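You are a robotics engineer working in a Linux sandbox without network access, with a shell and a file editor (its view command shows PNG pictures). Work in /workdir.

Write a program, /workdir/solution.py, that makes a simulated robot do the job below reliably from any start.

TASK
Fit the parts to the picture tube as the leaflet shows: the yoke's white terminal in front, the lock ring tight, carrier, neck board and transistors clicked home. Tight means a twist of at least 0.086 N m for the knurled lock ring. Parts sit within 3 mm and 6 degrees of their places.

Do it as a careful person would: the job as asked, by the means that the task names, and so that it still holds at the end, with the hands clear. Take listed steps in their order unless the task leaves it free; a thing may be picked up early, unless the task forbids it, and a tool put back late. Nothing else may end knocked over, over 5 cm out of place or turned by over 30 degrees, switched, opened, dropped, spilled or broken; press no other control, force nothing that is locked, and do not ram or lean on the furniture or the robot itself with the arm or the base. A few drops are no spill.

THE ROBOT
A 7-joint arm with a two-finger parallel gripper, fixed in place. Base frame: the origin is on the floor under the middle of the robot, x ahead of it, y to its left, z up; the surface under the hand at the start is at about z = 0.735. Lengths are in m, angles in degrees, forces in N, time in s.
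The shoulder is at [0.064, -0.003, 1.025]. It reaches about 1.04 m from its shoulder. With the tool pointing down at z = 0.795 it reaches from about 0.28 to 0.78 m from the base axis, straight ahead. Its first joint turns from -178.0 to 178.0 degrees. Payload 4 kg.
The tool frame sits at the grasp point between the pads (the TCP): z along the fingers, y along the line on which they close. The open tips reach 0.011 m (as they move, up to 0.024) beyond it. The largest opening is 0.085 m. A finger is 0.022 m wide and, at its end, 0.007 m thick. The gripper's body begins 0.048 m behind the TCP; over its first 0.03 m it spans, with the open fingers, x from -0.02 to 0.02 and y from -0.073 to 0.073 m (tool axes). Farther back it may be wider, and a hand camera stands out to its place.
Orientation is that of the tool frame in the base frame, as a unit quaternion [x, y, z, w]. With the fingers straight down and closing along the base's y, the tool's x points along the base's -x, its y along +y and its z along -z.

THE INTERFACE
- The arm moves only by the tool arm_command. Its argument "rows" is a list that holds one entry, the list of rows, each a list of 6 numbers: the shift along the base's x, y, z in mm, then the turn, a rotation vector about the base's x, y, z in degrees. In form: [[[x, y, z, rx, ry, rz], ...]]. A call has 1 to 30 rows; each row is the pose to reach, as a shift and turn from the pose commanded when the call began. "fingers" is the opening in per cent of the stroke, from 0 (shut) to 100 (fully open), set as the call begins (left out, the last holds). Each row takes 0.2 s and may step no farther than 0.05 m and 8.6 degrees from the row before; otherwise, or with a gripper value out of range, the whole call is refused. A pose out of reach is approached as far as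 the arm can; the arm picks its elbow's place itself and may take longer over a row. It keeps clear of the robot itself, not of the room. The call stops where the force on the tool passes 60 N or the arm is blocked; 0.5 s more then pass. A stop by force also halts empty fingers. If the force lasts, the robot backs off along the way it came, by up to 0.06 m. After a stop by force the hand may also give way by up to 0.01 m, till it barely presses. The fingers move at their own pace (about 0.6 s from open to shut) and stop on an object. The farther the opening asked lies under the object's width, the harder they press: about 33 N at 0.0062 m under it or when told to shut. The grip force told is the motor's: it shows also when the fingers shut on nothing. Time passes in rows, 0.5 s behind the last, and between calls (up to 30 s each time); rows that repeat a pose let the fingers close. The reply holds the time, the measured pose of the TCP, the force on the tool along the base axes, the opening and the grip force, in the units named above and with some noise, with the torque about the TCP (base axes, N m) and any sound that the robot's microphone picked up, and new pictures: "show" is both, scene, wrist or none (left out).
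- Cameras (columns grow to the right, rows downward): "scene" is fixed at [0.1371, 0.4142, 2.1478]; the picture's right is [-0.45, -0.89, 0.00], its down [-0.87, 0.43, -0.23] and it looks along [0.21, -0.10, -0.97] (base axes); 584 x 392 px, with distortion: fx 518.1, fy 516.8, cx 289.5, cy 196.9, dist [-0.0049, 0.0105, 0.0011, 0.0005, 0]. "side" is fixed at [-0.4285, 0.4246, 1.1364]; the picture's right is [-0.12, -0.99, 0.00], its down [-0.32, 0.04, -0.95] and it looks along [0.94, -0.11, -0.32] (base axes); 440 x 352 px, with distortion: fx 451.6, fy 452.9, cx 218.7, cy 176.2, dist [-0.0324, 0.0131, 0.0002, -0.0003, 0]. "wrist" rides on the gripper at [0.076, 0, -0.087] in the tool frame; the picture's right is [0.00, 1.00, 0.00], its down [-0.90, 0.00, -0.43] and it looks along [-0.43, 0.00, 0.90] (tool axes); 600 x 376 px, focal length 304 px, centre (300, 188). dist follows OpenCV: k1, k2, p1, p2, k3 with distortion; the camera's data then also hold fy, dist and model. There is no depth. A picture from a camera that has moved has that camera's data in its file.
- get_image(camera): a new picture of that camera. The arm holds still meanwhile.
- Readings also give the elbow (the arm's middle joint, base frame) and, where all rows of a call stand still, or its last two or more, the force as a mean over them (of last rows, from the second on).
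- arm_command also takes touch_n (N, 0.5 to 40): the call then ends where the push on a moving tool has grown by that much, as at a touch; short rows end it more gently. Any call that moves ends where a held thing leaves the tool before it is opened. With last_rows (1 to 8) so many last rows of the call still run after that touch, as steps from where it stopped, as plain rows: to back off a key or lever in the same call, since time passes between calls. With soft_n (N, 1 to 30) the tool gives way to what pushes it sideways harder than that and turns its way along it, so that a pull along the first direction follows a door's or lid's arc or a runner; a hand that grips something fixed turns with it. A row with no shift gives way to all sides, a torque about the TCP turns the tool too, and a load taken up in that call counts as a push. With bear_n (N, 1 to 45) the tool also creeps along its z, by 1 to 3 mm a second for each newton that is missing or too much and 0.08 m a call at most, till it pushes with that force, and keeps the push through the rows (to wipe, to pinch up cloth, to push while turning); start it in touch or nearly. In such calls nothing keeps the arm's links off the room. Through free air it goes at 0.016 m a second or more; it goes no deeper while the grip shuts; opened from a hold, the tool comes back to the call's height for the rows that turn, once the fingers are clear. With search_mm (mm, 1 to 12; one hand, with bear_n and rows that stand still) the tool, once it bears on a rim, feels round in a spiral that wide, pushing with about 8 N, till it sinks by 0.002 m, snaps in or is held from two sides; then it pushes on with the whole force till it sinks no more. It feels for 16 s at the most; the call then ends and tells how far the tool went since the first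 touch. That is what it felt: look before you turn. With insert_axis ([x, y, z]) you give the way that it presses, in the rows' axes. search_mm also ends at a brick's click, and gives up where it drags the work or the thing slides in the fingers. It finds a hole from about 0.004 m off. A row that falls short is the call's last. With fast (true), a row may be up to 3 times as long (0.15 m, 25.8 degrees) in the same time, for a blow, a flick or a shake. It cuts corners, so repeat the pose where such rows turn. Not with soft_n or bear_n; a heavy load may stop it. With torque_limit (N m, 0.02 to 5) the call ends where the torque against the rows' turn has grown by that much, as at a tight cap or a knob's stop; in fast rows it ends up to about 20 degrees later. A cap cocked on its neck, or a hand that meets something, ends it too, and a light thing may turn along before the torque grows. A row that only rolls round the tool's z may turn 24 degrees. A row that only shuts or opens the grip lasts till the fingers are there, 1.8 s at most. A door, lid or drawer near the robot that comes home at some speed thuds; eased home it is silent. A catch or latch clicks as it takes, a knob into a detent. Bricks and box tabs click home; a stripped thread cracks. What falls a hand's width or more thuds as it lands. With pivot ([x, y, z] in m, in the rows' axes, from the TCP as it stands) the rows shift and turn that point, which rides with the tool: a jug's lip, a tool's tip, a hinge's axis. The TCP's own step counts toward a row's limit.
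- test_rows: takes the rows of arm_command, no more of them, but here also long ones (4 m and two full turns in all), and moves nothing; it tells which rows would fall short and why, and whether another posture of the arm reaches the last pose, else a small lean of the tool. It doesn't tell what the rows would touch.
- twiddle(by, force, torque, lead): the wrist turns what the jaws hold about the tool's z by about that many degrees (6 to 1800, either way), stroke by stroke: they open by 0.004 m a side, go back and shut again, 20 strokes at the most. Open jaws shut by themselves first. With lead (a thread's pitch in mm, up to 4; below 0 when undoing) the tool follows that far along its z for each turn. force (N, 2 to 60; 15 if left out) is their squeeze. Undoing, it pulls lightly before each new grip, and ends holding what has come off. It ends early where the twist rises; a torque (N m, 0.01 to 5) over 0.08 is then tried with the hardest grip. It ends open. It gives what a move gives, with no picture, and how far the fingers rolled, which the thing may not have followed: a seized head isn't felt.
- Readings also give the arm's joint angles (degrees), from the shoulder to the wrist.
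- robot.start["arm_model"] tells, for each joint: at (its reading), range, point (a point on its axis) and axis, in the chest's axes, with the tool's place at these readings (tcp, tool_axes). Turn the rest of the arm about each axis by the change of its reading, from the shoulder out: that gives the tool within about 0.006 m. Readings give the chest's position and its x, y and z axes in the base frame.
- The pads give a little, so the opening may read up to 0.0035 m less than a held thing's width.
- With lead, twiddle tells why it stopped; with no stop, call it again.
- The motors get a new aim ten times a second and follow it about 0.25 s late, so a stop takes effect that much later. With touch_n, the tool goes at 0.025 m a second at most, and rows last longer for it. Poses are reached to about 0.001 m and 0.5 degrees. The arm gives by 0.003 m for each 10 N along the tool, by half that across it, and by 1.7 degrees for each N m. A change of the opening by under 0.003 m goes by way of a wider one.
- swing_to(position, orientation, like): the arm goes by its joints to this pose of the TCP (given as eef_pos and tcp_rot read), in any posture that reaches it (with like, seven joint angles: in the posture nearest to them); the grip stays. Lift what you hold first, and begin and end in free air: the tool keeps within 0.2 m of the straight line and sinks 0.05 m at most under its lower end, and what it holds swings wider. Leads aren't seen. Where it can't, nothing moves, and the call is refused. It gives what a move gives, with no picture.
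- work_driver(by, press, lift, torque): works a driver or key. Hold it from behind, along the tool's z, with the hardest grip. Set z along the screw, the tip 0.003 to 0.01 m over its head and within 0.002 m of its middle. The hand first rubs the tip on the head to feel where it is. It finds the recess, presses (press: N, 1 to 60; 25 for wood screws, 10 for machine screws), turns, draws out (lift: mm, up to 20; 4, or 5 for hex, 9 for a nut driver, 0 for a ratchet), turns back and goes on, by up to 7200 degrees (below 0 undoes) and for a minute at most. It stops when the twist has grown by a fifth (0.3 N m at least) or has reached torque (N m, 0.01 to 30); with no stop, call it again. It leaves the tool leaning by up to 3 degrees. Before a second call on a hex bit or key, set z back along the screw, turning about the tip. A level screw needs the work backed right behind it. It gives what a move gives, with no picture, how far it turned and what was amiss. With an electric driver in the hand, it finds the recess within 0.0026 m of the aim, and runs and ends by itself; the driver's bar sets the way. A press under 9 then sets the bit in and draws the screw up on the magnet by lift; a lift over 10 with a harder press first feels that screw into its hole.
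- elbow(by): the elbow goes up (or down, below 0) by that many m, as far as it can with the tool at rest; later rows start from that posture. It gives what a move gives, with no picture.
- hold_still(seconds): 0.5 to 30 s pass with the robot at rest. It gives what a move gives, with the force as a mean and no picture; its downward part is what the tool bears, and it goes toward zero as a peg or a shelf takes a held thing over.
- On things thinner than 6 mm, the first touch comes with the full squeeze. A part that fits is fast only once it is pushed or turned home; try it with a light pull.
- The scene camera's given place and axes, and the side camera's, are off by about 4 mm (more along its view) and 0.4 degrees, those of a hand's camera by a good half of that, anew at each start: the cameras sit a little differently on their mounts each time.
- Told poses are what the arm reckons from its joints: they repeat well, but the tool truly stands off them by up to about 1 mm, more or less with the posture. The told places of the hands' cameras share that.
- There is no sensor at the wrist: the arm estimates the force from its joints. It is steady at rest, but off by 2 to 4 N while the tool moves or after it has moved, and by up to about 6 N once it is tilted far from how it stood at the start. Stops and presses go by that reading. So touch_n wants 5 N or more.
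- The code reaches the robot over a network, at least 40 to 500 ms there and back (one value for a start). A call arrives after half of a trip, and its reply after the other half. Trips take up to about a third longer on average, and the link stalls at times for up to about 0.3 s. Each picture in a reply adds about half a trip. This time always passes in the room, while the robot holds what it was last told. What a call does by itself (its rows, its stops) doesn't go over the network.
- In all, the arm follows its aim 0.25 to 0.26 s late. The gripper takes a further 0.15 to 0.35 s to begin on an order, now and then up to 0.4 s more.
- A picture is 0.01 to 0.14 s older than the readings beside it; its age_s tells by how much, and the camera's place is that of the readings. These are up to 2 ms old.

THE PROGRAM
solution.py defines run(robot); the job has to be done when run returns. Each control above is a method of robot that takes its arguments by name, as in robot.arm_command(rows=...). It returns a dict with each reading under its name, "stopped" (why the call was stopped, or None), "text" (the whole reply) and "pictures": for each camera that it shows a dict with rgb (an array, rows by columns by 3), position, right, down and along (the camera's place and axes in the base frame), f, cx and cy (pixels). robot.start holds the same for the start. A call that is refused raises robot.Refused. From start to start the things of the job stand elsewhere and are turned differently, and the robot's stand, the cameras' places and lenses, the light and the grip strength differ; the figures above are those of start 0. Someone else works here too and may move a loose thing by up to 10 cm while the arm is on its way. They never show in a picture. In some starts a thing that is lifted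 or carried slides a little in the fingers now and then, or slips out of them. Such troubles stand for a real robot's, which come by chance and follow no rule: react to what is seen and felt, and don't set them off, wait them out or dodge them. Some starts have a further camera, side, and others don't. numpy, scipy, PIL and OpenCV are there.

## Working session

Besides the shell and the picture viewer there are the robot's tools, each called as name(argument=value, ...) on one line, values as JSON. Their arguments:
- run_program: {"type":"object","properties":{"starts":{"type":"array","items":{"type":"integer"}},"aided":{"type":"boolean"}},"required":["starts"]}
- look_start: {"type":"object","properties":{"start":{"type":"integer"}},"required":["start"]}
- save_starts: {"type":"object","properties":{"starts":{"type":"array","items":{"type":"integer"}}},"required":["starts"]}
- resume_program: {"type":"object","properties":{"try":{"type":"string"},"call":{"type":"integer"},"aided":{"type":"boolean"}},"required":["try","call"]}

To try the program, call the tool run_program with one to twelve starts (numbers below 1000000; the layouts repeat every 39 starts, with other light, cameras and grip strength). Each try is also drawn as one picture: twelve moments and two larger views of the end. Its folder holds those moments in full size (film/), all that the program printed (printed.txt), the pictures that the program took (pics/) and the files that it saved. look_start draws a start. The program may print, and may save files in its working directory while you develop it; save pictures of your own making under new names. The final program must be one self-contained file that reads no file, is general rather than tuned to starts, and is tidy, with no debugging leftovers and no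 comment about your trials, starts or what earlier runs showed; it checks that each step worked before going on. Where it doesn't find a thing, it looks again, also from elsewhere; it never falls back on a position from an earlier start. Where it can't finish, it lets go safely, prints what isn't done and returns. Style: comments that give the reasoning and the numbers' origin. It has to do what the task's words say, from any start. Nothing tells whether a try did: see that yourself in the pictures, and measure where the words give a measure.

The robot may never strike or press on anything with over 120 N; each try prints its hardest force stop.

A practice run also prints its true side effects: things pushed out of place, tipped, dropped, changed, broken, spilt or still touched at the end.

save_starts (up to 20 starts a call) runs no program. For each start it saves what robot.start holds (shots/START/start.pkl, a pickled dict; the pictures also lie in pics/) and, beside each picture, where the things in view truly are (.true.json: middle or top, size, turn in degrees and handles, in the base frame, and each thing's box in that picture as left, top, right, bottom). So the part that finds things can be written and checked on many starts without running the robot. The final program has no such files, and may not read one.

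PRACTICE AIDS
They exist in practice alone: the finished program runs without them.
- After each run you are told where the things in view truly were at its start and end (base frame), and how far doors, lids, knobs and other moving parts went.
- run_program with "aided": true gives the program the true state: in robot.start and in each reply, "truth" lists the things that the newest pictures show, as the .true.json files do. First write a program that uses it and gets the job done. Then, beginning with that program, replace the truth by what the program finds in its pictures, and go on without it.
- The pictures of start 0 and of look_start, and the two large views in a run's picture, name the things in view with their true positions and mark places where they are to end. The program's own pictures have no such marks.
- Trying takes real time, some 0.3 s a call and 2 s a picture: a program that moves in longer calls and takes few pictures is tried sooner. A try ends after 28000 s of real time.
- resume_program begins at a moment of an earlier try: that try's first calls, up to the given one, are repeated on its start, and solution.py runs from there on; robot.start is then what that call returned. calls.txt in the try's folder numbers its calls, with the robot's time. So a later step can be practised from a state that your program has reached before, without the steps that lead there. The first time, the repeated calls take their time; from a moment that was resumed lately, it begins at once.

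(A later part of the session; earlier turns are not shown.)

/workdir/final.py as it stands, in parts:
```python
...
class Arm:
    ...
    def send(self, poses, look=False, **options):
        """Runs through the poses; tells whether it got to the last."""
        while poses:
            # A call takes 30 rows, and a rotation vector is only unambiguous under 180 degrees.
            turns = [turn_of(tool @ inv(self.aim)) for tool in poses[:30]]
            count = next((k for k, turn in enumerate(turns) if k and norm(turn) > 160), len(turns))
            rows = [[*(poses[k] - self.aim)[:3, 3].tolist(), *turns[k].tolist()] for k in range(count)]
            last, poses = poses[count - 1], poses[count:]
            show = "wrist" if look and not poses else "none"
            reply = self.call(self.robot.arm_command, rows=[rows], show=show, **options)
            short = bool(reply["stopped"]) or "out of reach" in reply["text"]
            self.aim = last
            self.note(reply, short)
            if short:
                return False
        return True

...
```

View /workdir/runs/043_start1008/film.png

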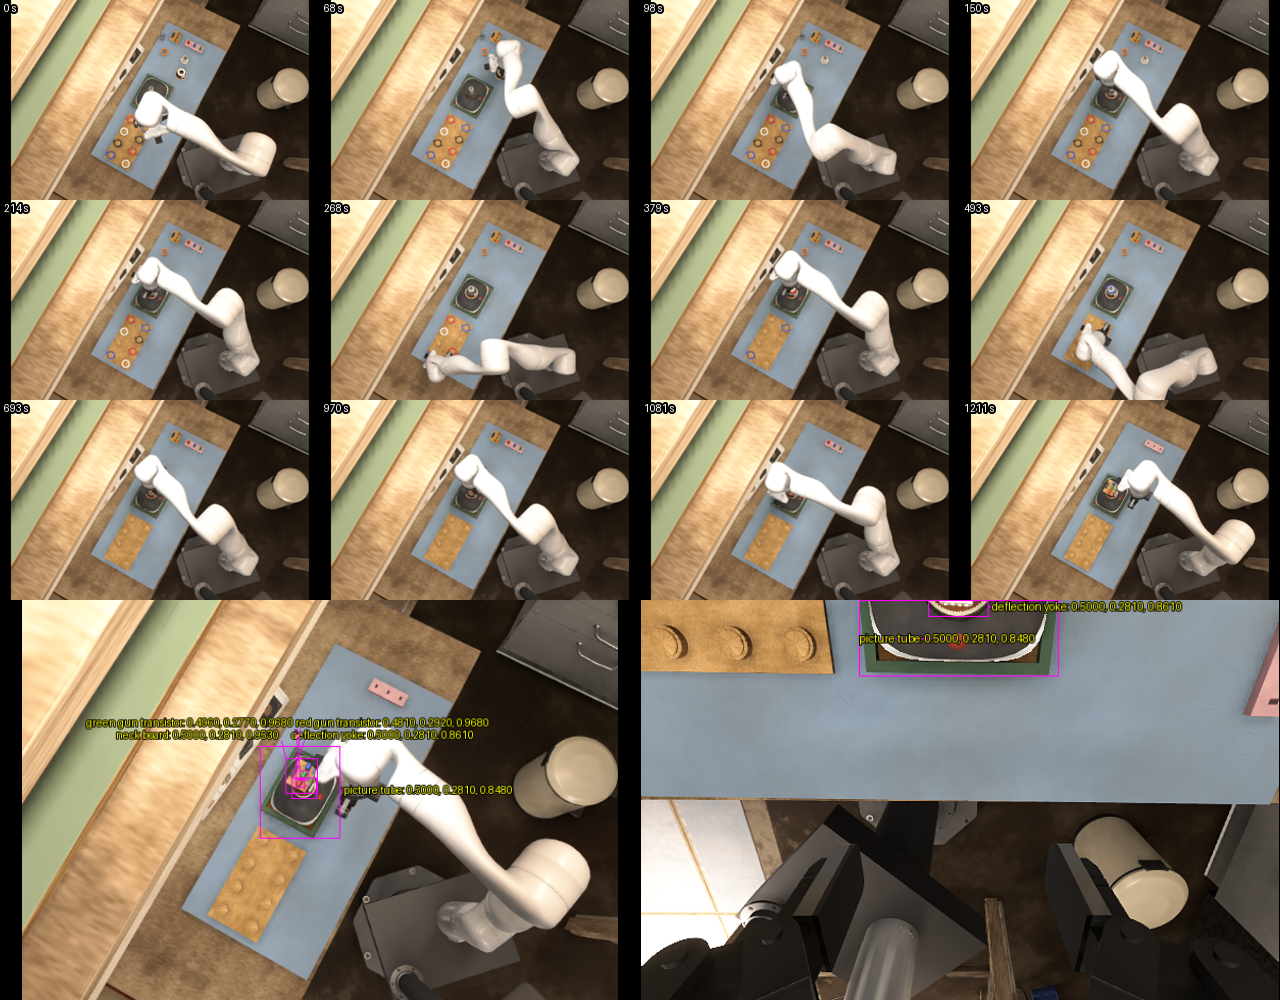

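```bash
cd /workdir && ls runs/043_start1008 && cat runs/043_start1008/printed.txt; grep -n "twiddle" runs/043_start1008/calls.txt | cut -c1-300; echo; for s in 1001 1002 1003 1004 1005 1006 1007 1009 1010 1011 1012; do echo $s $(grep -c twiddle runs/043_start$s/calls.txt); done
```

```text
calls.txt
film
film.png
pics
printed.txt
solution.py
192:192 581.4 s twiddle
198:198 601.8 s twiddle
201:201 619.2 s twiddle
207:207 639.7 s twiddle
210:210 657.2 s twiddle
214:214 675.6 s twiddle
217:217 692.8 s twiddle
223:223 713.2 s twiddle
229:229 733.7 s twiddle
232:232 750.8 s twiddle
238:238 771.3 s twiddle
242:242 789.6 s twiddle
253:253 825.2 s twiddle
256:256 845.0 s twiddle
260:260 865.8 s twiddle
263:263 885.4 s twiddle
266:266 902.8 s twiddle
277:277 934.5 s twiddle
281:281 952.8 s twiddle
284:284 969.8 s twiddle
288:288 988.0 s twiddle
291:291 1005.3 s twiddle
297:297 1025.3 s twiddle
300:300 1045.4 s twiddle

1001 7
1002 7
1003 7
1004 7
1005 7
1006 7
1007 7
1009 7
1010 7
1011 7
1012 7
```

```bash
cd /workdir && cat src/50_job*
```

```text
# --------------------------------------------------------------------------------------------- job

HIGH = 1030  # at this height of the TCP a held part clears the finished tube (981) by 13 or more
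ALOFT = 802  # from this height on a thing is over all loose parts, of which the yoke is the tallest (792)
SPARE = 12  # how much wider than a part the fingers open round it
LOST = 7  # fingers this much closer than a part's width have lost it: twice what the pads give
FLAT = [3, 3, 0.01, 0.01, 0.01, 3]  # the spread of a thing that stands on a known level
# Spots in the tube's frame for the camera to look straight down on.  From 380 up it takes in 750 x 290
# clear of the fingers, so the first three cover the mat; the others see round the tube and behind it.
MAT_SPOTS = (-270, -90), (260, -170), (300, -20)
TUBE_SPOTS = (130, 20), (0, -130), (-130, 20)

Plan = namedtuple("Plan", "cost tool width cover direct")


class Job:
    def __init__(self, robot):
        self.robot, self.arm, self.parts = robot, Arm(robot), leaflet()
        self.mat = self.tube = self.leaflet = None
        self.places = {}  # where each part was last seen, unless it is held or fitted
        self.homes = {}  # where the parts with a holder were laid out
        self.strays = set()  # parts that were dropped or moved, and may lie anyhow
        self.shunned = []  # poses of the tool at which a grip has failed
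        self.fitted = []
        # The held part's pose in the tool's frame, now and when it was gripped, and the grip's width.
        self.held = self.gripped = self.width = None

    # ---- what is where

    def over(self, x, y, z, heading=90, lean=0):
        """A pose of the tool in the tube's frame."""
        return self.tube @ pose((x, y, z), (0, 0, heading)) @ pose(turn=(0, -lean, 0)) @ DOWN

    def seat(self, part):
        """Where the part belongs."""
        return self.tube @ pose(part.seat)

    def rest(self, part):
        """Where the part is let go: its seat, or the start of its thread."""
        return raised(self.seat(part), part.thread)

    def tilts(self, part):
        """The tilts to look for a part at from afar.  As laid out it is at most propped up on the mat's edge."""
        return part.tilts if part in self.strays else [] if part.holder else part.tilts[:1]

    def grounds(self, part, place, reach):
        """The levels that the part can lie on within reach of a place, lowest first."""
        spot = moved(place, part.shape.middle)
        near = {BENCH: outside(MAT_SHAPE, self.mat, spot) > -reach - part.shape.size, MAT: True,
                PEG_BOARD: part.holder, RIM: outside(TUBE, self.tube, spot) < part.shape.size / 2}
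        return [level for level in near if near[level]]

    def note(self, part, place):
        """Notes where a loose part is, and with it where its holder is."""
        self.places[part] = place
        if part.holder and part not in self.strays and as_laid_out(part, place):
            self.homes[part] = place

    def scenery(self):
        """The tube and what is on it, as (shape, place) pairs."""
        return [(TUBE, self.tube)] + [(part.shape, self.seat(part)) for part in self.fitted]

    def obstacles(self, part):
        """What the hand must keep off while it handles this part, each with a margin for how well it is known."""
        return ([(TUBE, self.tube, 1.5), (FUNNEL, self.tube, 2), (LEAFLET, self.leaflet @ pose(turn=(-30, 0, 0)), 5),
                 (MAT_SHAPE, self.mat, 0.7), (TABLE, self.mat, 0.7)]
                + [(other.shape, self.seat(other), 0.7) for other in self.fitted]
                + [(other.holder, home, 0.7) for other, home in self.homes.items()]
                + [(other.shape, place, 3.5) for other, place in self.places.items() if other is not part])

    def clear(self, tool, openings, part):
        """Whether the hand can come down to this pose at each of these openings."""
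        points = moved(tool, np.concatenate([hand_points(opening) for opening in openings]))
        return all(shape.gap(moved(inv(place), points)).min() >= margin
                   for shape, place, margin in self.obstacles(part))

    def entry(self, part):
        """The height under which the part's foot is round the neck or in its socket."""
        return part.seat[2] + 6 if part.seat[2] > NECK_TOP else NECK_TOP

    def threaded(self, part, place):
        """Whether the part is on its way down to its seat, or on it."""
        off = moved(inv(self.seat(part)), place[:3, 3])
        return norm(off[:2]) < 6 and off[2] > -6 and place[2, 3] < self.entry(part)

    # ---- looking

    def travel(self, goal, **options):
        """Goes straight to a pose close by; to any other up, across above everything, and down."""
        arm = self.arm
        far = norm((goal - arm.aim)[:2, 3]) > 25 or norm(turn_of(goal @ inv(arm.aim))) > 25
        # Past a lean of 25 the camera or a finger hangs lower than a held part, by 1 mm a degree at most.
        height = HIGH + max(lean_of(arm.aim) - 25, lean_of(goal) - 25, 0)
        if not (far and arm.wound_up):
            with suppress(OutOfReach):
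                return arm.move(*[at_least(tool, height) for tool in (arm.aim, goal) if far], goal, **options)
        # The arm's posture is in the way.  A swing gives it a fresh one, but may sink by 50 as it goes.
        with suppress(OutOfReach):
            arm.move(at_least(arm.aim, height + 50))
        arm.swing(within_reach(at_least(goal, height + 50)))
        arm.move(goal, **options)

    def overlook(self, spot, roll):
        """The lowest pose over a spot, 70 or more above it and fingers down, in which the hand has 20 to spare."""
        tools = (within_reach(join((*spot[:2], z), (0, 0, 0), roll)) for z in np.arange(spot[2] + 70, HIGH + 100, 20))
        return next(tool for tool in tools if tool[2, 3] > HIGH or self.clear(raised(tool, -20), [70, 85], None))

    def look_from(self, tool, **options):
        """The wrist camera's view with the tool at this pose."""
        self.travel(tool, look=True, **options)
        return self.arm.view()

    def begin(self):
        """Finds mat and tube, calibrates the wrist camera on the tube and looks the parts over."""
        arm, scene = self.arm, self.robot.start["pictures"]["scene"]
        arm.move(at_least(arm.aim, 1050), opening=85)
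        asides = [40, -80]
        while not (views := self.find_tube(scene)):
            if not asides:
                raise Setback("the tube was not found")
            arm.move(spin(asides.pop(0)) @ arm.aim)  # the arm may have stood in the overhead camera's way
            scene = self.robot.get_image(camera="scene")["pictures"]["scene"]
        overhead = self.look_down(MAT_SPOTS)
        spread = [20, 20, 0.01, 0.01, 0.01, 2]  # the overhead camera's error, 1.4 m away
        self.mat = fit(overhead, MAT_SHAPE, self.mat, spread, self.scenery(), (25, 20, 12, 6, 3, 2))
        self.leaflet = find_leaflet(views + overhead, self.mat)
        self.take_stock(overhead)

    def find_tube(self, scene):
        """Goes over the mat that the overhead picture shows; gives the views of the tube if they all agree on it."""
        arm = self.arm
        self.mat, contrast = find_mat(scene)
        if contrast < 0.1:  # the mat in plain view gives twice that or more
            return None
        self.tube = self.mat @ pose((0, 55, 0))  # a first guess: the middle of the mat's far part
        arm.swing(within_reach(self.over(0, 0, 1070)))
        arm.lens = Lens()
        views = [arm.view()]
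        # The strip in front of the tube gives the mat's colour in this light.
        bare = moved(self.mat, grid(steps(120, 10), np.arange(-150, -60, 10), [MAT]))
        arm.lens.mat_colour = np.median(lookup(views[0].rgb, views[0].pixels(bare)), 0)
        if not self.spot_tube(views[0]):
            return None
        for tool in [self.over(0, 0, 1000, heading) for heading in (0, 90, 180)] + [self.over(0, -70, 1010)]:
            arm.move(tool, look=True)
            views.append(arm.view())
        self.tube = calibrate(views, self.tube)
        # The camera's told place is off by a few mm, so 15 means a wrong fit.
        return views if merit(views, TUBE, self.tube) > 0.45 and norm(arm.lens.offset[:3, 3]) < 15 else None

    def spot_tube(self, view):
        """Looks for the tube within 120 and 30 degrees of where it is thought to be; tells whether it is there."""
        seeds, others = [self.tube @ spin(yaw) for yaw in steps(30, 3)], self.scenery()[1:]
        starts = scan([view], TUBE, seeds, grid(steps(120, 4), steps(120, 4), [0]), 4, others)
        # Height and tilt are left free to judge it by, as the camera may not be calibrated yet.
        place, score = best_fit([view], TUBE, starts[:3], [3, 3, 5, 1, 1, 3], others)
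        if score > 0.3:
            upright = pose(moved(place, TUBE.middle) * [1, 1, 0], (0, 0, yaw_of(place)))
            self.tube = fit([view], TUBE, upright, FLAT, others)
        return score > 0.3

    def track(self, view, others=()):
        """Keeps up with the tube, which stands loose.  Once the board is on, it is the nearer landmark."""
        board = next((part for part in self.fitted if part.shape is BOARD), None)
        shape, place = (BOARD, self.seat(board)) if board else (TUBE, self.tube)
        others = [thing for thing in [*self.scenery(), *others] if thing[0] is not shape]
        found, score = best_fit([view], shape, [place], FLAT, others)
        if score < LIKELY:
            for heading in (90, 0, 180):
                if self.spot_tube(self.look_from(self.over(0, -40, 1070, heading))):
                    raise Setback("the tube has been moved")
            raise Setback("the tube was not found")
        # One view, with a part in the way, can be 1.5 off.  The calibration is better, so it takes more to overrule it.
        shifted = norm((found - place)[:2, 3]) > 2 or abs(yaw_of(inv(place) @ found)) > 1.5
        if board or shifted and score > merit([view], shape, place, others) + 0.15:
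            self.tube = found @ inv(place) @ self.tube

    def look_down(self, spots):
        """Views straight down on the spots.  The camera looks 25.5 degrees inward, which this lean undoes."""
        tools = [within_reach(self.over(x, y - 31, HIGH, 90, 25.5)) for x, y in spots]
        return [self.look_from(tool, opening=85) for tool in tools if norm(to_wrist(tool)[:2]) > 100]

    def on_bench(self, spots, margin=5):
        """Which spots are on or near the mat, this far off the tube, and off the leaflet with its drawings of parts."""
        along, across, _ = np.moveaxis(moved(inv(self.mat), spots), -1, 0)
        beside, behind, _ = np.moveaxis(moved(inv(self.leaflet), spots), -1, 0)
        off_leaflet = (behind < -12) | (behind < 150) & (np.abs(beside) > 220 + behind / 2)
        return (np.abs(along) < 600) & (across > -190) & off_leaflet & (outside(TUBE, self.tube, spots) > margin)

    def find(self, views, part, guess, reach, tilts):
        """The loose part's place near a guess, and the merit of that."""
        return locate(views, part, guess, reach, tilts, self.grounds(part, guess, reach), self.scenery())

    def census(self, views, parts, possible, least=LIKELY):
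        """Gives a place for each of the parts that the views show at a possible spot."""
        leads, finds = [], []
        for part, view in product({part.shape: part for part in parts}.values(), views):
            eyes = [(0, -99, 380)] + [(0, -99, -380)] * (180 in self.tilts(part))
            for colours in {frozenset(part.shape.patches(np.array(eye))[1]) for eye in eyes}:
                spots = sightings(view, part, colours, possible)[:7]
                leads += [(rank, part, view, spot) for rank, spot in enumerate(spots)]
        # One ring-shaped part can pass for another up to a merit of 0.65, and more easily if it may be tilted.
        # So all that stand upright claim their spots first, and only the rest is looked for at a tilt.
        for tilted, enough in ((False, 0.7), (True, 0.42)):
            for _, part, view, spot in sorted(leads, key=itemgetter(0)):
                places, spots = share_out(finds, parts, enough)
                if any(norm((spot - other)[:2]) < 25 for other in spots) \
                        or all(twin in places for twin in parts if twin.shape is part.shape):
                    continue
                guess = pose(spot, turn_of(self.mat)) @ pose(-part.shape.middle)
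                place, score = self.find([view], part, guess, 30, self.tilts(part) if tilted else [])
                if score > least:
                    middle = moved(place, [part.shape.middle])
                    if (possible(middle) & view.shows(middle)).all():
                        finds.append((score, part.shape, place))
        return share_out(finds, parts, least)[0]

    def take_stock(self, views):
        """Notes where the loose parts are."""
        self.places = {}
        for part, place in self.census(views, self.parts[len(self.fitted):], self.on_bench).items():
            self.note(part, place)

    def leads(self, part):
        """Places to try for a part: where it was, where it is in a new look round, then anything like it anywhere."""
        if part in self.places:
            yield self.places[part]
        self.strays.add(part)
        views = self.look_down(MAT_SPOTS)
        self.take_stock(views)
        taken = [moved(place, other.shape.middle) for other, place in self.places.items()]
        if part in self.places:
            yield self.places[part]
        views += self.look_down(TUBE_SPOTS)

        def possible(spots):
            """A part can also lodge between the glass and the cradle's rim, the outer 20 of the tube's outline."""
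            untried = np.all([norm((spots - spot)[..., :2], axis=-1) > 25 for spot in taken], 0)
            return self.on_bench(spots, -25) & untried

        for _ in range(4):
            for place in self.census(views, [part], possible, LIKELY / 2).values():
                taken.append(moved(place, part.shape.middle))
                yield place

    def another_view(self, views, spot):
        """Adds the view of a spot from the side that is farthest from all the views so far."""
        def novelty(roll):
            return min(abs(roll - split(view.tool)[1]) for view in views)

        views.append(self.look_from(self.overlook(spot, max((0, -80, 80), key=novelty)), opening=85))

    def find_mark(self, part, place, views):
        """The place with the part's turn put beyond doubt; gloss or the neck can hide a mark from one side."""
        while part.marked:
            turned, lead = best_turn(views, part, place, part.period / 2, self.scenery())
            if lead > 2.5 or len(views) > 2:
                return turned
            self.another_view(views, place[:3, 3])
        return place

    def look_at(self, part, guess, views):
        """The part's place from close views, of which the last is new; None if the part is not there."""
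< truncated lines 264-424 >
... tool):
        """A pose above a grip, square to its closing axis, with the fingertips over all that stands round."""
        top = self.entry(part) + 30 if self.threaded(part, place) else ALOFT
        up = unit(np.array([0, 0, 1]) - tool[2, 1] * tool[:3, 1])
        return pose(up * max(20, (top - moved(tool, (0, 0, 24))[2]) / up[2])) @ tool

    def close_in(self, part, place):
        """Goes over a place and looks again till the plan holds; None if the part is not there."""
        views, last = [], None  # last is the plan that the newest view was taken for
        for _ in range(6):
            self.note(part, place)
            plan = self.plan(part, place)
            confirmed = plan and last and last.width == plan.width and alike(last.tool, plan.tool)
            if confirmed or plan and self.threaded(part, place):
                return plan
            if plan and (views or lean_of(plan.tool) < 21):
                tool, opening, last = self.hover(part, place, plan.tool), plan.width + SPARE, plan
            elif not views:  # a tilt seen from afar is too unsure to lean the hand for
                tool, opening = self.overlook(moved(place, part.shape.middle), 0), 85
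            elif place[2, 3] < ALOFT and merit(views, part.shape, place, self.scenery()) > 0.35:
                self.drag(part, place)
                raise Setback("there is no room to grip it")
            else:
                break
            views.append(self.look_from(within_reach(tool), opening=opening))
            if (place := self.look_at(part, place, views)) is None:
                break
        del self.places[part]
        return None

    def drag(self, part, place):
        """Draws a part toward the open, with the shut fingertips in its bore or bearing on it."""
        arm, middle, options = self.arm, moved(place, part.shape.middle), []
        for way in range(0, 360, 15):
            path = grid(np.arange(0, 150, 5), [0], [0]) @ (self.tube @ spin(way))[:3, :3].T
            spots = (middle + path) * [1, 1, 0] + [0, 0, MAT]
            # The way must be no narrower than where the part lies, and the shorter the better.
            room = self.room(part, spots)
            costs = self.drawbacks(part, spots) + np.arange(len(path)) * 3 \
                + 10 * np.cumsum(np.maximum(min(room[0], part.shape.size / 2) - room, 0))
            options += [(cost, path[:k + 1]) for k, cost in enumerate(costs) if k > 5]
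        path = min(options, key=itemgetter(0))[1]
        back = pose((0, 0, -fingertip(0)))
        tools = [within_reach(join(middle, (0, 0, 0), roll)) @ back for roll in (0, 45, -45, 90, -90)]
        for rise, tool in product(range(0, 30, 3), tools):
            if all(self.clear(raised(pose(shift) @ tool, rise), [0], part) for shift in path[::-3]):
                self.travel(raised(tool, 60), opening=0)
                arm.settle(raised(tool, 60))
                arm.feel((0, 0, BENCH - middle[2] - 60), 6)
                # The arm gives by 1.5 for a push of 5 N.
                arm.send([pose(shift - [0, 0, 1.5]) @ arm.aim for shift in path], touch_n=15)
                self.places[part] = pose((arm.tool - tool)[:3, 3] * [1, 1, 0]) @ place
                return arm.move(raised(arm.tool, 40), step=10)

    def fetch(self, part):
        """Finds the part, grips it and checks by the fingers' opening that they have it."""
        arm = self.arm
        plan = next(filter(None, (self.close_in(part, place) for place in self.leads(part))), None)
        if not plan:
            raise Setback("it was not found")
        tool, self.width, place = plan.tool, plan.width, self.places.pop(part)
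        above = self.hover(part, place, tool)
        if not reachable(above):
            above = raised(tool, 20)
        self.travel(above, opening=self.width + SPARE)
        arm.settle(above)
        # A ring that lies flat is only caught with the fingertips bearing on the ground; 2.3 lower makes that 4 N.
        touched = arm.feel((tool - above)[:3, 3] - [0, 0, 2.3 * (plan.cover < 3)], 8)
        if not touched or arm.tool[2, 3] < tool[2, 3] + 2:
            arm.set_fingers(0)
        # The pads give by up to 3.5.  Fingers that met something on their way down are still open.
        if not -5.5 < arm.opening - self.width < 2.5:
            self.shunned.append(tool)
            self.release(part)
            raise Setback("the fingers did not close on it")
        # The pads centre the part between them, so only the tool's other two misses stay in the grip.
        self.held = self.gripped = inv(tool @ pose(moved(inv(tool), arm.tool[:3, 3]) * [1, 0, 1])) @ place
        if not self.threaded(part, place):
            arm.move(raised(arm.aim, 20), step=5)

    def release(self, part):
        """Opens the fingers and draws them up.  Between two transistors there is only room for a crack."""
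        arm = self.arm
        cramped = self.held is not None and part.angular \
            and not self.clear(raised(arm.tool, 3), [self.width + SPARE], part)
        arm.set_fingers(self.width + (1.5 if cramped else SPARE - 2))
        self.held = None
        arm.move(at_least(arm.aim, arm.tool[2, 3] + 25), step=10)

    def set_down(self, part):
        """Leaves the held part where it can be gripped anew."""
        arm = self.arm
        for target, period in self.resting_places(part):
            if (tool := self.landing(part, self.held, self.width, raised(target, 0.5), period)) is None:
                continue
            self.in_hand(self.look_from(raised(tool, 50)), part)
            if (tool := self.landing(part, self.held, self.width, raised(target, 0.5), period)) is None:
                continue
            self.travel(raised(tool, 50))
            arm.settle(raised(tool, 50))
            arm.feel((0, 0, -51.5), 8)
            left = arm.tool @ self.held
            self.places[part] = raised(left, target[2, 3] - left[2, 3])
            return self.release(part)
        # Nothing suits this grip, so the part is laid down as it hangs.
        self.travel(join(self.free_spots(part)[0] + [0, 0, 110], (0, 0, 0), 0))
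        arm.feel((0, 0, -110), 8)
        self.release(part)

    def line_up(self, part):
        """Brings the held part over its seat; gives the pose to go down to, or None if this grip will not do."""
        arm, settled = self.arm, False
        for look in range(4):
            tool = self.landing(part, self.held, self.width, self.rest(part), part.period)
            if tool is None:
                return None
            if self.threaded(part, arm.tool @ self.held):
                above = raised(tool, arm.aim[2, 3] - tool[2, 3])
            elif lean_of(inv(self.held)) > 27 and not part.angular:
                return None  # the camera would see too little of it to thread it on
            else:
                # 12 over the entry leaves room for the part to have slid down in the fingers.
                above = raised(tool, self.entry(part) + 12 - (tool @ self.held)[2, 3])
            settled = look and norm((above - arm.tool)[:3, 3]) < 2 and norm(turn_of(above @ inv(arm.tool))) < 3
            self.travel(above, look=not settled)
            if settled or look == 3:
                arm.settle(above)
                return tool
            view = arm.view()
            if not self.in_hand(view, part):
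                return None
            self.track(view, [(part.shape, view.tool @ self.held)])

    def push_home(self, part, tool, search):
        """Lowers the held part till the tool is at this pose; tells whether it got there, with any click due."""
        arm, clicks = self.arm, self.arm.clicks

        def held_up():
            return arm.clicks == clicks and arm.tool[2, 3] > tool[2, 3] + 2.5

        # A click takes up to 10 N, for which the arm gives by 4.
        stuck = arm.feel((0, 0, tool[2, 3] - arm.tool[2, 3] - 4 * part.clicks), 10) and held_up()
        if arm.opening < self.width - LOST:
            raise Setback("it slipped out")
        if stuck and search:
            arm.search()
            stuck = held_up()
        if stuck or not part.clicks:
            return not stuck
        # A catch clicks 2 short of home, and friction can hold the part there.  Aiming 11 past home gives some 15 N.
        arm.feel((0, 0, tool[2, 3] - 11 - arm.aim[2, 3]), 20)
        return arm.clicks > clicks

    def deliver(self, part):
        """Takes the held part to its seat and lets go of it there."""
        arm = self.arm
        for attempt in range(4):
            tool = self.line_up(part)
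            if tool is None:
                break
            if self.push_home(part, tool, search=attempt or part.clicks):
                if part.marked:
                    self.square_up(part)
                return self.release(part)
            arm.move(raised(arm.tool, 8), step=4)
        if self.threaded(part, arm.tool @ self.held):
            arm.feel((0, 0, self.entry(part) + 12 - (arm.tool @ self.held)[2, 3]), 10)
        self.set_down(part)
        raise Setback("it needs a new grip")

    def square_up(self, part):
        """Turns the held part about the neck, if it has turned in the fingers on its way down."""
        view = self.arm.view()
        self.in_hand(view, part)
        seat = self.seat(part)
        off = wrap(yaw_of(inv(seat) @ view.tool @ self.held), part.period)
        goal = seat @ spin(-off) @ inv(seat) @ self.arm.aim
        if abs(off) > 1.5 and reachable(goal):
            self.arm.move(goal)

    def descend(self, tool, by):
        """Brings the open fingers straight down round a part on the neck."""
        self.travel(raised(tool, by), opening=self.width + SPARE)
        self.arm.settle(raised(tool, by))
        self.arm.feel((0, 0, -by), 8)

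    def screw(self, part, way):
        """Works the lock ring down (1) or up (-1); tells whether it came tight at the end of its thread.

        Tight is 0.2 N m, twice what is asked, in the first degrees of a stroke.  The hand drifts off the ring in
        a long twiddle, so for each half turn (1 mm of thread) it is set back to where joint 7 has room for one.
        """
        arm, height, self.width = self.arm, self.places[part][2, 3] - part.seat[2], part.grips[0].width
        seated = join(self.seat(part)[:3, 3] + [0, 0, 4 + fingertip(self.width)], (0, 0, 0), 90 * way)
        self.descend(raised(seated, height), 35)
        for _ in range(12):
            tool = raised(seated, np.clip(height, 0, part.thread))
            arm.move(tool)
            arm.settle(tool)
            turned, stopped = arm.twist(180 * way, 0.2 if way > 0 else 0.5)
            height -= way * turned / 180
            # A stroke ends with the fingers open round the ring, unless they missed it or it has come off.
            on_ring, fast = arm.opening > self.width + 6, stopped and turned < 15
            if fast or not on_ring or height > part.thread + 0.5:
                break
        self.release(part)
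        arm.move(raised(arm.aim, 60))
        return on_ring and fast and height < 1.5

    def tighten(self, part):
        """Screws the lock ring home; tells whether it is tight there.  If not, it is run back up for a new start."""
        for _ in range(3):
            self.inspect(part, part.thread)
            if part not in self.places or self.places[part][2, 3] > self.rest(part)[2, 3] + 2.5:
                return False
            tight = self.screw(part, 1)
            if self.inspect(part) and tight:
                return True
            if part in self.places:
                self.screw(part, -1)
        return False

    def straighten(self, ring, twin):
        """A magnet ring that lands askew on another may have knocked that askew too; then both are turned as one."""
        arm, seat = self.arm, self.seat(ring)
        views = [self.look_from(self.over(0, 0, NECK_TOP + 36, heading), opening=70) for heading in (0, 45, 90)]
        place, _ = best_turn(views, ring, seat, 30, [*self.scenery()[:-1], (twin.shape, self.places[twin])])
        if abs(yaw_of(inv(seat) @ place)) > 3:
            self.width, back = ring.grips[0].width, seat @ inv(place)
            self.descend(place @ hold(ring.grips[0], 0, ring.tips[-1], 0), 50)
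            arm.set_fingers(0)
            arm.move(back @ arm.aim)
            self.release(twin)
            self.places[twin] = back @ self.places[twin]

    def recover(self, part):
        """Frees the hand after a setback, unless it still holds the part; tells whether the part fell into place."""
        arm, on_twin = self.arm, self.fitted and self.fitted[-1].shape is part.shape
        if self.held is not None and arm.opening < self.width - LOST:
            self.held = None
            self.release(part)
        if on_twin and part in self.places and self.threaded(part, self.places[part]):
            self.straighten(self.fitted[-1], part)
        if self.held is not None or part in self.places or norm((arm.tool - self.seat(part))[:2, 3]) > 60:
            return False
        # On the tube a ring can't be told from its twin, and what is bare there can score up to 0.3 for other parts.
        if on_twin:
            self.take_stock(self.look_down(MAT_SPOTS + TUBE_SPOTS))
        return part not in self.places and self.inspect(part, part.thread, 0.3) and not (part.clicks or part.thread)

    def install(self, part):
        """Fits a part and sees that it sits right; after a setback it finds out where the part is and goes on."""
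        for attempt in range(10):  # righting a fallen part alone can take four grips
            try:
                if attempt and self.recover(part):
                    break
                if self.held is None:
                    self.fetch(part)
                self.deliver(part)
                if self.tighten(part) if part.thread else self.inspect(part):
                    break
                raise Setback("it does not sit right")
            except Setback as setback:
                print(f"{part.name}: {setback}")
                self.strays.add(part)
        else:
            raise Setback("ten attempts failed")
        del self.places[part]
        self.fitted.append(part)

    def leave(self):
        """Puts down whatever is held and takes the hand well above the tube and toward the robot."""
        if self.held is not None:
            self.set_down(self.parts[len(self.fitted)])
        if self.tube is not None:
            self.travel(self.over(0, -130, 1060))


def run(robot):
    job = Job(robot)
    try:
        job.begin()
        for part in job.parts:
            job.install(part)
    except Exception as trouble:  # whatever it was, the hand still has to let go and get clear
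        print(f"Stopped: {trouble}. Not done:", ", ".join(part.name for part in job.parts[len(job.fitted):]))
    try:
        job.leave()
    except Setback as setback:
        print(f"The hand is not clear: {setback}")
```

```bash
cd /workdir && sed -n 172,312p runs/043_start1008/calls.txt | awk '{printf "%s | ", $0} END {print ""}' | sed 's/arm_command/ac/g'; ls runs/043_start1008/pics | grep png | tail -40 | tr '\n' ' '; echo; sed -n 186,222p runs/043_start1009/calls.txt | awk '{printf "%s | ", $0} END {print ""}' | sed 's/arm_command/ac/g'; for s in 1001 1002 1003 1004 1005 1006 1007 1009 1010 1011 1012; do echo $s $(grep twiddle runs/043_start$s/calls.txt | awk '{printf "%s:%s ", $1,$2}'); done
```

```text
172 536.5 s ac | 173 538.3 s ac | 174 542.1 s ac | 175 543.6 s ac | 176 544.6 s ac | 177 545.7 s ac | 178 546.7 s ac | 179 551.0 s ac | 180 552.8 s ac | 181 554.2 s ac | 182 555.8 s ac | 183 560.4 s ac | 184 561.4 s ac | 185 562.5 s ac | 186 563.5 s ac | 187 567.8 s ac | 188 568.8 s ac | 189 569.8 s ac | 190 570.8 s ac | 191 571.9 s ac | 192 581.4 s twiddle | 193 587.4 s ac | 194 589.0 s ac | 195 590.1 s ac | 196 591.1 s ac | 197 592.2 s ac | 198 601.8 s twiddle | 199 607.9 s ac | 200 609.5 s ac | 201 619.2 s twiddle | 202 625.2 s ac | 203 626.9 s ac | 204 627.9 s ac | 205 629.0 s ac | 206 630.0 s ac | 207 639.7 s twiddle | 208 645.9 s ac | 209 647.5 s ac | 210 657.2 s twiddle | 211 663.3 s ac | 212 664.9 s ac | 213 666.0 s ac | 214 675.6 s twiddle | 215 681.5 s ac | 216 683.1 s ac | 217 692.8 s twiddle | 218 698.8 s ac | 219 700.5 s ac | 220 701.5 s ac | 221 702.5 s ac | 222 703.6 s ac | 223 713.2 s twiddle | 224 719.3 s ac | 225 720.9 s ac | 226 722.0 s ac | 227 723.0 s ac | 228 724.0 s ac | 229 733.7 s twiddle | 230 739.8 s ac | 231 741.4 s ac | 232 750.8 s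 twiddle | 233 756.8 s ac | 234 758.5 s ac | 235 759.5 s ac | 236 760.5 s ac | 237 761.6 s ac | 238 771.3 s twiddle | 239 777.1 s ac | 240 778.8 s ac | 241 779.9 s ac | 242 789.6 s twiddle | 243 791.2 s ac | 244 792.6 s ac | 245 793.9 s ac | 246 799.2 s ac | 247 804.5 s ac | 248 808.7 s ac | 249 809.7 s ac | 250 810.8 s ac | 251 811.8 s ac | 252 812.9 s ac | 253 825.2 s twiddle | 254 831.3 s ac | 255 832.9 s ac | 256 845.0 s twiddle | 257 851.0 s ac | 258 852.6 s ac | 259 853.7 s ac | 260 865.8 s twiddle | 261 871.8 s ac | 262 873.4 s ac | 263 885.4 s twiddle | 264 891.5 s ac | 265 893.1 s ac | 266 902.8 s twiddle | 267 904.6 s ac | 268 906.1 s ac | 269 907.3 s ac | 270 912.1 s ac | 271 916.8 s ac | 272 917.8 s ac | 273 918.8 s ac | 274 919.9 s ac | 275 924.1 s ac | 276 925.1 s ac | 277 934.5 s twiddle | 278 940.7 s ac | 279 942.3 s ac | 280 943.4 s ac | 281 952.8 s twiddle | 282 958.8 s ac | 283 960.4 s ac | 284 969.8 s twiddle | 285 975.9 s ac | 286 977.5 s ac | 287 978.5 s ac | 288 988.0 s twiddle | 289 994.0 s ac | 290 995.6 s ac | 291 1005.3 s twiddle | 292 1011.1 s ac | 293 1012.8 s ac | 294 1013.8 s ac | 295 1014.9 s ac | 296 1015.9 s ac | 297 1025.3 s twiddle | 298 1031.3 s ac | 299 1033.0 s ac | 300 1045.4 s twiddle | 301 1047.4 s ac | 302 1048.8 s ac | 303 1050.1 s ac | 304 1054.3 s ac | 305 1061.3 s ac | 306 1063.2 s ac | 307 1064.8 s ac | 308 1070.8 s ac | 309 1072.6 s ac | 310 1074.4 s ac | 311 1078.9 s ac | 312 1081.1 s ac | 
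143_wrist.png 149_wrist.png 153_wrist.png 154_wrist.png 159_wrist.png 165_wrist.png 166_wrist.png 172_wrist.png 176_wrist.png 179_wrist.png 180_wrist.png 186_wrist.png 189_wrist.png 193_wrist.png 194_wrist.png 195_wrist.png 196_wrist.png 199_wrist.png 201_wrist.png 202_wrist.png 203_wrist.png 204_wrist.png 205_wrist.png 211_wrist.png 219_wrist.png 290_wrist.png 316_wrist.png 353_wrist.png 355_wrist.png 360_wrist.png 370_wrist.png 371_wrist.png 376_wrist.png 382_wrist.png 385_wrist.png 390_wrist.png 399_wrist.png 400_wrist.png 406_wrist.png 413_wrist.png 
186 543.5 s ac | 187 545.0 s ac | 188 546.2 s ac | 189 552.6 s ac | 190 554.5 s ac | 191 556.5 s ac | 192 560.7 s ac | 193 562.3 s ac | 194 566.6 s ac | 195 568.6 s ac | 196 570.2 s ac | 197 571.3 s ac | 198 576.2 s ac | 199 580.5 s ac | 200 581.7 s ac | 201 591.2 s twiddle | 202 597.4 s ac | 203 599.1 s ac | 204 600.3 s ac | 205 610.2 s twiddle | 206 616.3 s ac | 207 618.1 s ac | 208 627.6 s twiddle | 209 633.8 s ac | 210 635.5 s ac | 211 645.0 s twiddle | 212 651.2 s ac | 213 653.0 s ac | 214 654.1 s ac | 215 655.3 s ac | 216 656.4 s ac | 217 666.4 s twiddle | 218 672.5 s ac | 219 674.3 s ac | 220 684.1 s twiddle | 221 690.2 s ac | 222 692.0 s ac | 
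1001 185:601.8 188:619.6 194:641.4 200:663.3 203:681.4 207:700.6 210:721.1
1002 234:602.4 240:622.9 246:643.2 251:662.3 256:681.8 260:699.9 266:722.8
1003 223:641.5 226:658.7 229:675.9 233:693.4 239:713.1 242:730.2 248:752.4
1004 214:636.9 218:656.0 224:677.8 227:696.4 230:714.2 236:736.0 239:757.1
1005 197:526.9 203:547.1 209:567.4 215:587.7 221:608.0 227:628.3 232:650.5
1006 221:595.7 224:612.9 227:630.2 230:647.5 233:664.6 238:684.3 241:705.3
1007 226:715.4 232:737.0 235:754.9 241:776.8 247:798.8 253:820.3 259:844.6
1009 201:591.2 205:610.2 208:627.6 211:645.0 217:666.4 220:684.1 226:708.1
1010 220:584.7 226:605.4 229:622.9 232:640.1 235:657.3 241:677.8 247:701.3
1011 200:575.0 206:596.0 209:614.2 215:635.1 221:656.4 224:673.9 230:698.1
1012 226:581.5 229:598.7 232:616.2 238:636.9 241:654.7 247:675.1 250:695.7
```

```bash
cd /workdir && cat src/40_arm*
```

```text
# --------------------------------------------------------------------------------------------- arm

# From the arm's model: its first two axes meet here, the links are 420 and 314 long, and the wrist's
# middle lies 310 behind the TCP.  712 of the full 734 keeps the elbow bent.
SHOULDER, UPPER_ARM, FOREARM, HAND, STRETCH = np.array([60.0, 0, 1025]), 420, 314, 310, 712
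DOWN = pose(turn=(180, 0, 0))  # fingers down, camera toward +x
LEAN_COST = 0.7  # what a degree of lean counts against a grip, in the measure of Grip.cost


class Setback(Exception):
    """A step did not work; the reason is the message."""


class OutOfReach(Setback):
    pass


def lean_of(tool):
    return 180 - tilt_of(tool)


def bearing(place):
    return np.degrees(np.arctan2(place[1] - SHOULDER[1], place[0] - SHOULDER[0]))


def split(tool):
    """The tool's lean off the vertical (a rotation vector) and its roll: 0 with the camera on the far side."""
    axis = np.cross([0, 0, -1], tool[:3, 2])
    lean = unit(axis) * np.degrees(np.arctan2(norm(axis), -tool[2, 2]))
    return lean, wrap(yaw_of(pose(turn=-lean) @ tool) - bearing(tool[:3, 3]))


def join(place, lean, roll):
    return pose(place, lean) @ spin(roll + bearing(place)) @ DOWN


def to_wrist(tool):
    return tool[:3, 3] - HAND * tool[:3, 2] - SHOULDER


def strained(tool):
    """Whether the elbow would be too straight, or joint 6 within 7 degrees of its end at 117."""
    wrist = to_wrist(tool)
    length = max(norm(wrist), 200)
    if length > STRETCH:
        return True
    bend = np.arccos((length ** 2 + FOREARM ** 2 - UPPER_ARM ** 2) / (2 * length * FOREARM))
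    rise = np.arcsin(wrist[2] / length) - bend
    forearm = np.array([*np.cos(rise) * unit(wrist[:2]), np.sin(rise)])
    return forearm @ tool[:3, 2] < np.cos(np.radians(110))


def reachable(tool):
    """Whether the arm is at ease there: the wrist off the body and the bench, joint 7 off its end at 175."""
    wrist = to_wrist(tool)
    return (norm(wrist) > 260 and norm(wrist[:2]) > 150 and lean_of(tool) < 62 and abs(split(tool)[1]) < 150
            and not strained(tool))


def within_reach(tool):
    """The same place, with the fingers pointing outward as far as it takes to reach it."""
    lean, tool = spin(bearing(tool[:3, 3])), tool.copy()
    outward = (lean @ pose(turn=(0, -0.5, 0)) @ inv(lean))[:3, :3]
    for _ in range(100):
        if not strained(tool):
            break
        tool[:3, :3] = outward @ tool[:3, :3]
    return tool


def hand_points(opening):
    """Points on the fingers, their links, the palm, the camera and the wrist, in the tool's frame.

    A finger is 22 by 7, the palm 48 behind the TCP, and the camera 76 off the axis and 87 back.
    """
    half, tip = opening / 2, fingertip(opening)
    finger = np.concatenate([grid(steps(11, 5.5), [half, half + 7], tip - np.arange(0, 21, 5)),
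                             grid(steps(11, 11), [half, half + 15], [tip - 28, tip - 38]),
                             grid(steps(20, 20), [half + 15, half + 30], [-35, -48, -78])])
    wrist = [moved(spin(angle), grid([48], [0], np.arange(-100, -300, -45))) for angle in range(0, 360, 30)]
    return np.concatenate([finger, finger * [1, -1, 1], grid(steps(20, 5), steps(20, 5), [-48]),
                           grid([45, 68, 92], steps(46, 23), [-72, -112]), *wrist])


def hold(grip, lean, tips, aside):
    """The tool's pose in a part's frame.

    A lean about the closing axis points the fingers toward the camera's side.  Their lower corner is then at
    the height tips, and the part's axis crosses their end this far aside of its middle.  Fingers that are
    nearly square to that axis reach 4 past it instead.
    """
    sine = np.sin(np.radians(lean))
    end = grip.frame @ pose((0, 0, tips + 11 * abs(sine) - aside * sine), (0, 0, grip.heading))
    return end @ pose(turn=(0, -lean, 0)) @ DOWN @ pose((aside, 0, 4 * (abs(lean) > 60) - fingertip(grip.width)))


def ways_to_hold(part):
    """All grips, best first: their cost, how much of the part's side the pads cover, and hold's arguments.

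    The hand leans where a part is too far off to reach from straight above, or has fallen over.
    """
    ways, leans = [], [*steps(30, 5), *np.outer([37, 45, 52, 60, 75, 90], [1, -1]).flat]
    for grip, lean, (rank, tips), aside in product(part.grips, leans, enumerate(part.tips), steps(6, 3)):
        sine = np.sin(np.radians(lean))
        cover = part.shape.high[2] - (tips + 11 * abs(sine) - aside * sine)
        # Pads that cover under 3 tend to ride up over the part; 6 leaves room for the arm's and the camera's errors.
        if cover > 1.7:
            cost = grip.cost + 6 * rank + 0.6 * abs(aside) + 5 * max(6 - cover, 0)
            ways.append((cost, cover, grip, lean, tips, aside))
    return sorted(ways, key=lambda way: way[0] + LEAN_COST * abs(way[3]))


def pinches(part, held, grip):
    """Whether a pad, taken 1.5 larger all round, would meet the part's mark before it meets its side."""
    if not part.marked or grip.cost >= ROUGH:
        return False
    x, y, z = moved(held, part.shape.mark).T
    return ((np.abs(x) < 12.5) & (np.abs(y) > grip.width / 2 + 0.1) & (z < fingertip(grip.width) + 1.5)).any()


def route(start, goals, step=40):
    """Poses from start through the goals.  The roll never passes 180, where the seventh joint ends."""
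    poses = []
    for goal in goals:
        first, last = (np.array([*tool[:3, 3], *split(tool)[0], split(tool)[1]]) for tool in (start, goal))
        turn = abs(last[6] - first[6]) + norm(last[3:6] - first[3:6]) + abs(bearing(last) - bearing(first))
        for between in np.linspace(first, last, int(max(norm(last[:3] - first[:3]) / step, turn / 6)) + 2)[1:]:
            poses.append(within_reach(join(between[:3], between[3:6], between[6])))
        start = goal
    return poses


class Arm:
    """The robot's controls in terms of poses."""

    def __init__(self, robot):
        self.robot, self.lens, self.clicks = robot, Lens(), 0
        self.note(robot.start, True)

    def note(self, reply, adrift):
        """Takes in a reply; adrift says that the commanded pose is now the measured one."""
        self.reply, self.opening = reply, reply["width"] * 1000
        turn = Rotation.from_quat(reply["tcp_rot"]).as_rotvec(degrees=True)
        self.tool = pose(np.array(reply["eef_pos"]) * 1000, turn)
        self.clicks += any(line.startswith("heard") and ("snap" in line or "click" in line)
                           for line in reply["text"].splitlines())
        if adrift:
            self.aim = self.tool.copy()

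    @property
    def wound_up(self):
        """Whether joints 1 and 3 have wound up against each other, or joint 7 is near its end."""
        joints = np.abs(self.reply["joint angles"])
        return joints[2] > 50 or joints[6] > 155

    def call(self, control, **arguments):
        try:
            return control(**arguments)
        except self.robot.Refused as refusal:
            raise Setback(str(refusal)) from refusal

    def send(self, poses, look=False, **options):
        """Runs through the poses; tells whether it got to the last."""
        while poses:
            # A call takes 30 rows, and a rotation vector is only unambiguous under 180 degrees.
            turns = [turn_of(tool @ inv(self.aim)) for tool in poses[:30]]
            count = next((k for k, turn in enumerate(turns) if k and norm(turn) > 160), len(turns))
            rows = [[*(poses[k] - self.aim)[:3, 3].tolist(), *turns[k].tolist()] for k in range(count)]
            last, poses = poses[count - 1], poses[count:]
            show = "wrist" if look and not poses else "none"
            reply = self.call(self.robot.arm_command, rows=[rows], show=show, **options)
            short = bool(reply["stopped"]) or "out of reach" in reply["text"]
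            self.aim = last
            self.note(reply, short)
            if short:
                return False
        return True

    def move(self, *goals, opening=None, step=40, **options):
        """A move through free air, with one more row at the end for the arm to come to rest."""
        if opening is not None:
            options["fingers"] = min(100.0, opening / 0.85)
        poses = route(self.aim, goals, step)
        if not self.send(poses + poses[-1:], **options):
            raise Setback(self.reply["stopped"]) if self.reply["stopped"] else OutOfReach("a pose was out of reach")
        if norm((self.tool - self.aim)[:3, 3]) > 3:  # pressing on a thing can shift the commanded pose untold
            self.aim = self.tool.copy()

    def settle(self, goal):
        """The joints stick by up to 1 mm; aiming past the goal by most of the miss brings that under 0.4."""
        for _ in range(3):
            miss = goal[:3, 3] - self.tool[:3, 3]
            if norm(miss[:2]) < 0.4 and abs(miss[2]) < 1:
                break
            self.send([pose(0.7 * miss) @ self.aim] * 2)

    def feel(self, shift, force):
        """Goes slowly by a shift, and no farther than to a touch of this force; tells whether it touched."""
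        count = int(np.clip(np.ceil(norm(shift) / 2), 1, 30))
        return not self.send([pose(np.array(shift) * (k + 1) / count) @ self.aim for k in range(count)], touch_n=force)

    def search(self):
        """Bears straight down and feels round for a hole."""
        self.send([self.aim] * 3, bear_n=12, search_mm=4, insert_axis=[0, 0, -1])
        self.aim = self.tool.copy()

    def set_fingers(self, opening):
        self.send([self.aim] * 4, fingers=min(100.0, opening / 0.85))

    def swing(self, tool):
        """Goes to a pose in the plain posture, elbow up and no joint wound up; failing that, straight there."""
        like = [float(angle) for angle in (bearing(tool[:3, 3]), 30, 0, 65, 0, 85, split(tool)[1])]
        try:
            self.note(self.robot.swing_to(position=list(tool[:3, 3] / 1000), like=like,
                                          orientation=list(Rotation.from_matrix(tool[:3, :3]).as_quat())), True)
        except self.robot.Refused:
            self.move(tool)

    def twist(self, by, torque):
        """Turns what is between the fingers along a thread of pitch 2; gives how far, and whether it came tight."""
        self.note(self.call(self.robot.twiddle, by=by, force=15, torque=torque, lead=2 if by > 0 else -2), True)
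        return abs(self.reply["fingers rolled"]), "twist" in (self.reply["stopped"] or "")

    def view(self):
        """The wrist picture that came with the last reply, or else a new one."""
        if "wrist" not in self.reply["pictures"]:
            self.send([self.aim], look=True)
        return View(self.reply["pictures"]["wrist"], self.tool, self.opening, self.lens)
```

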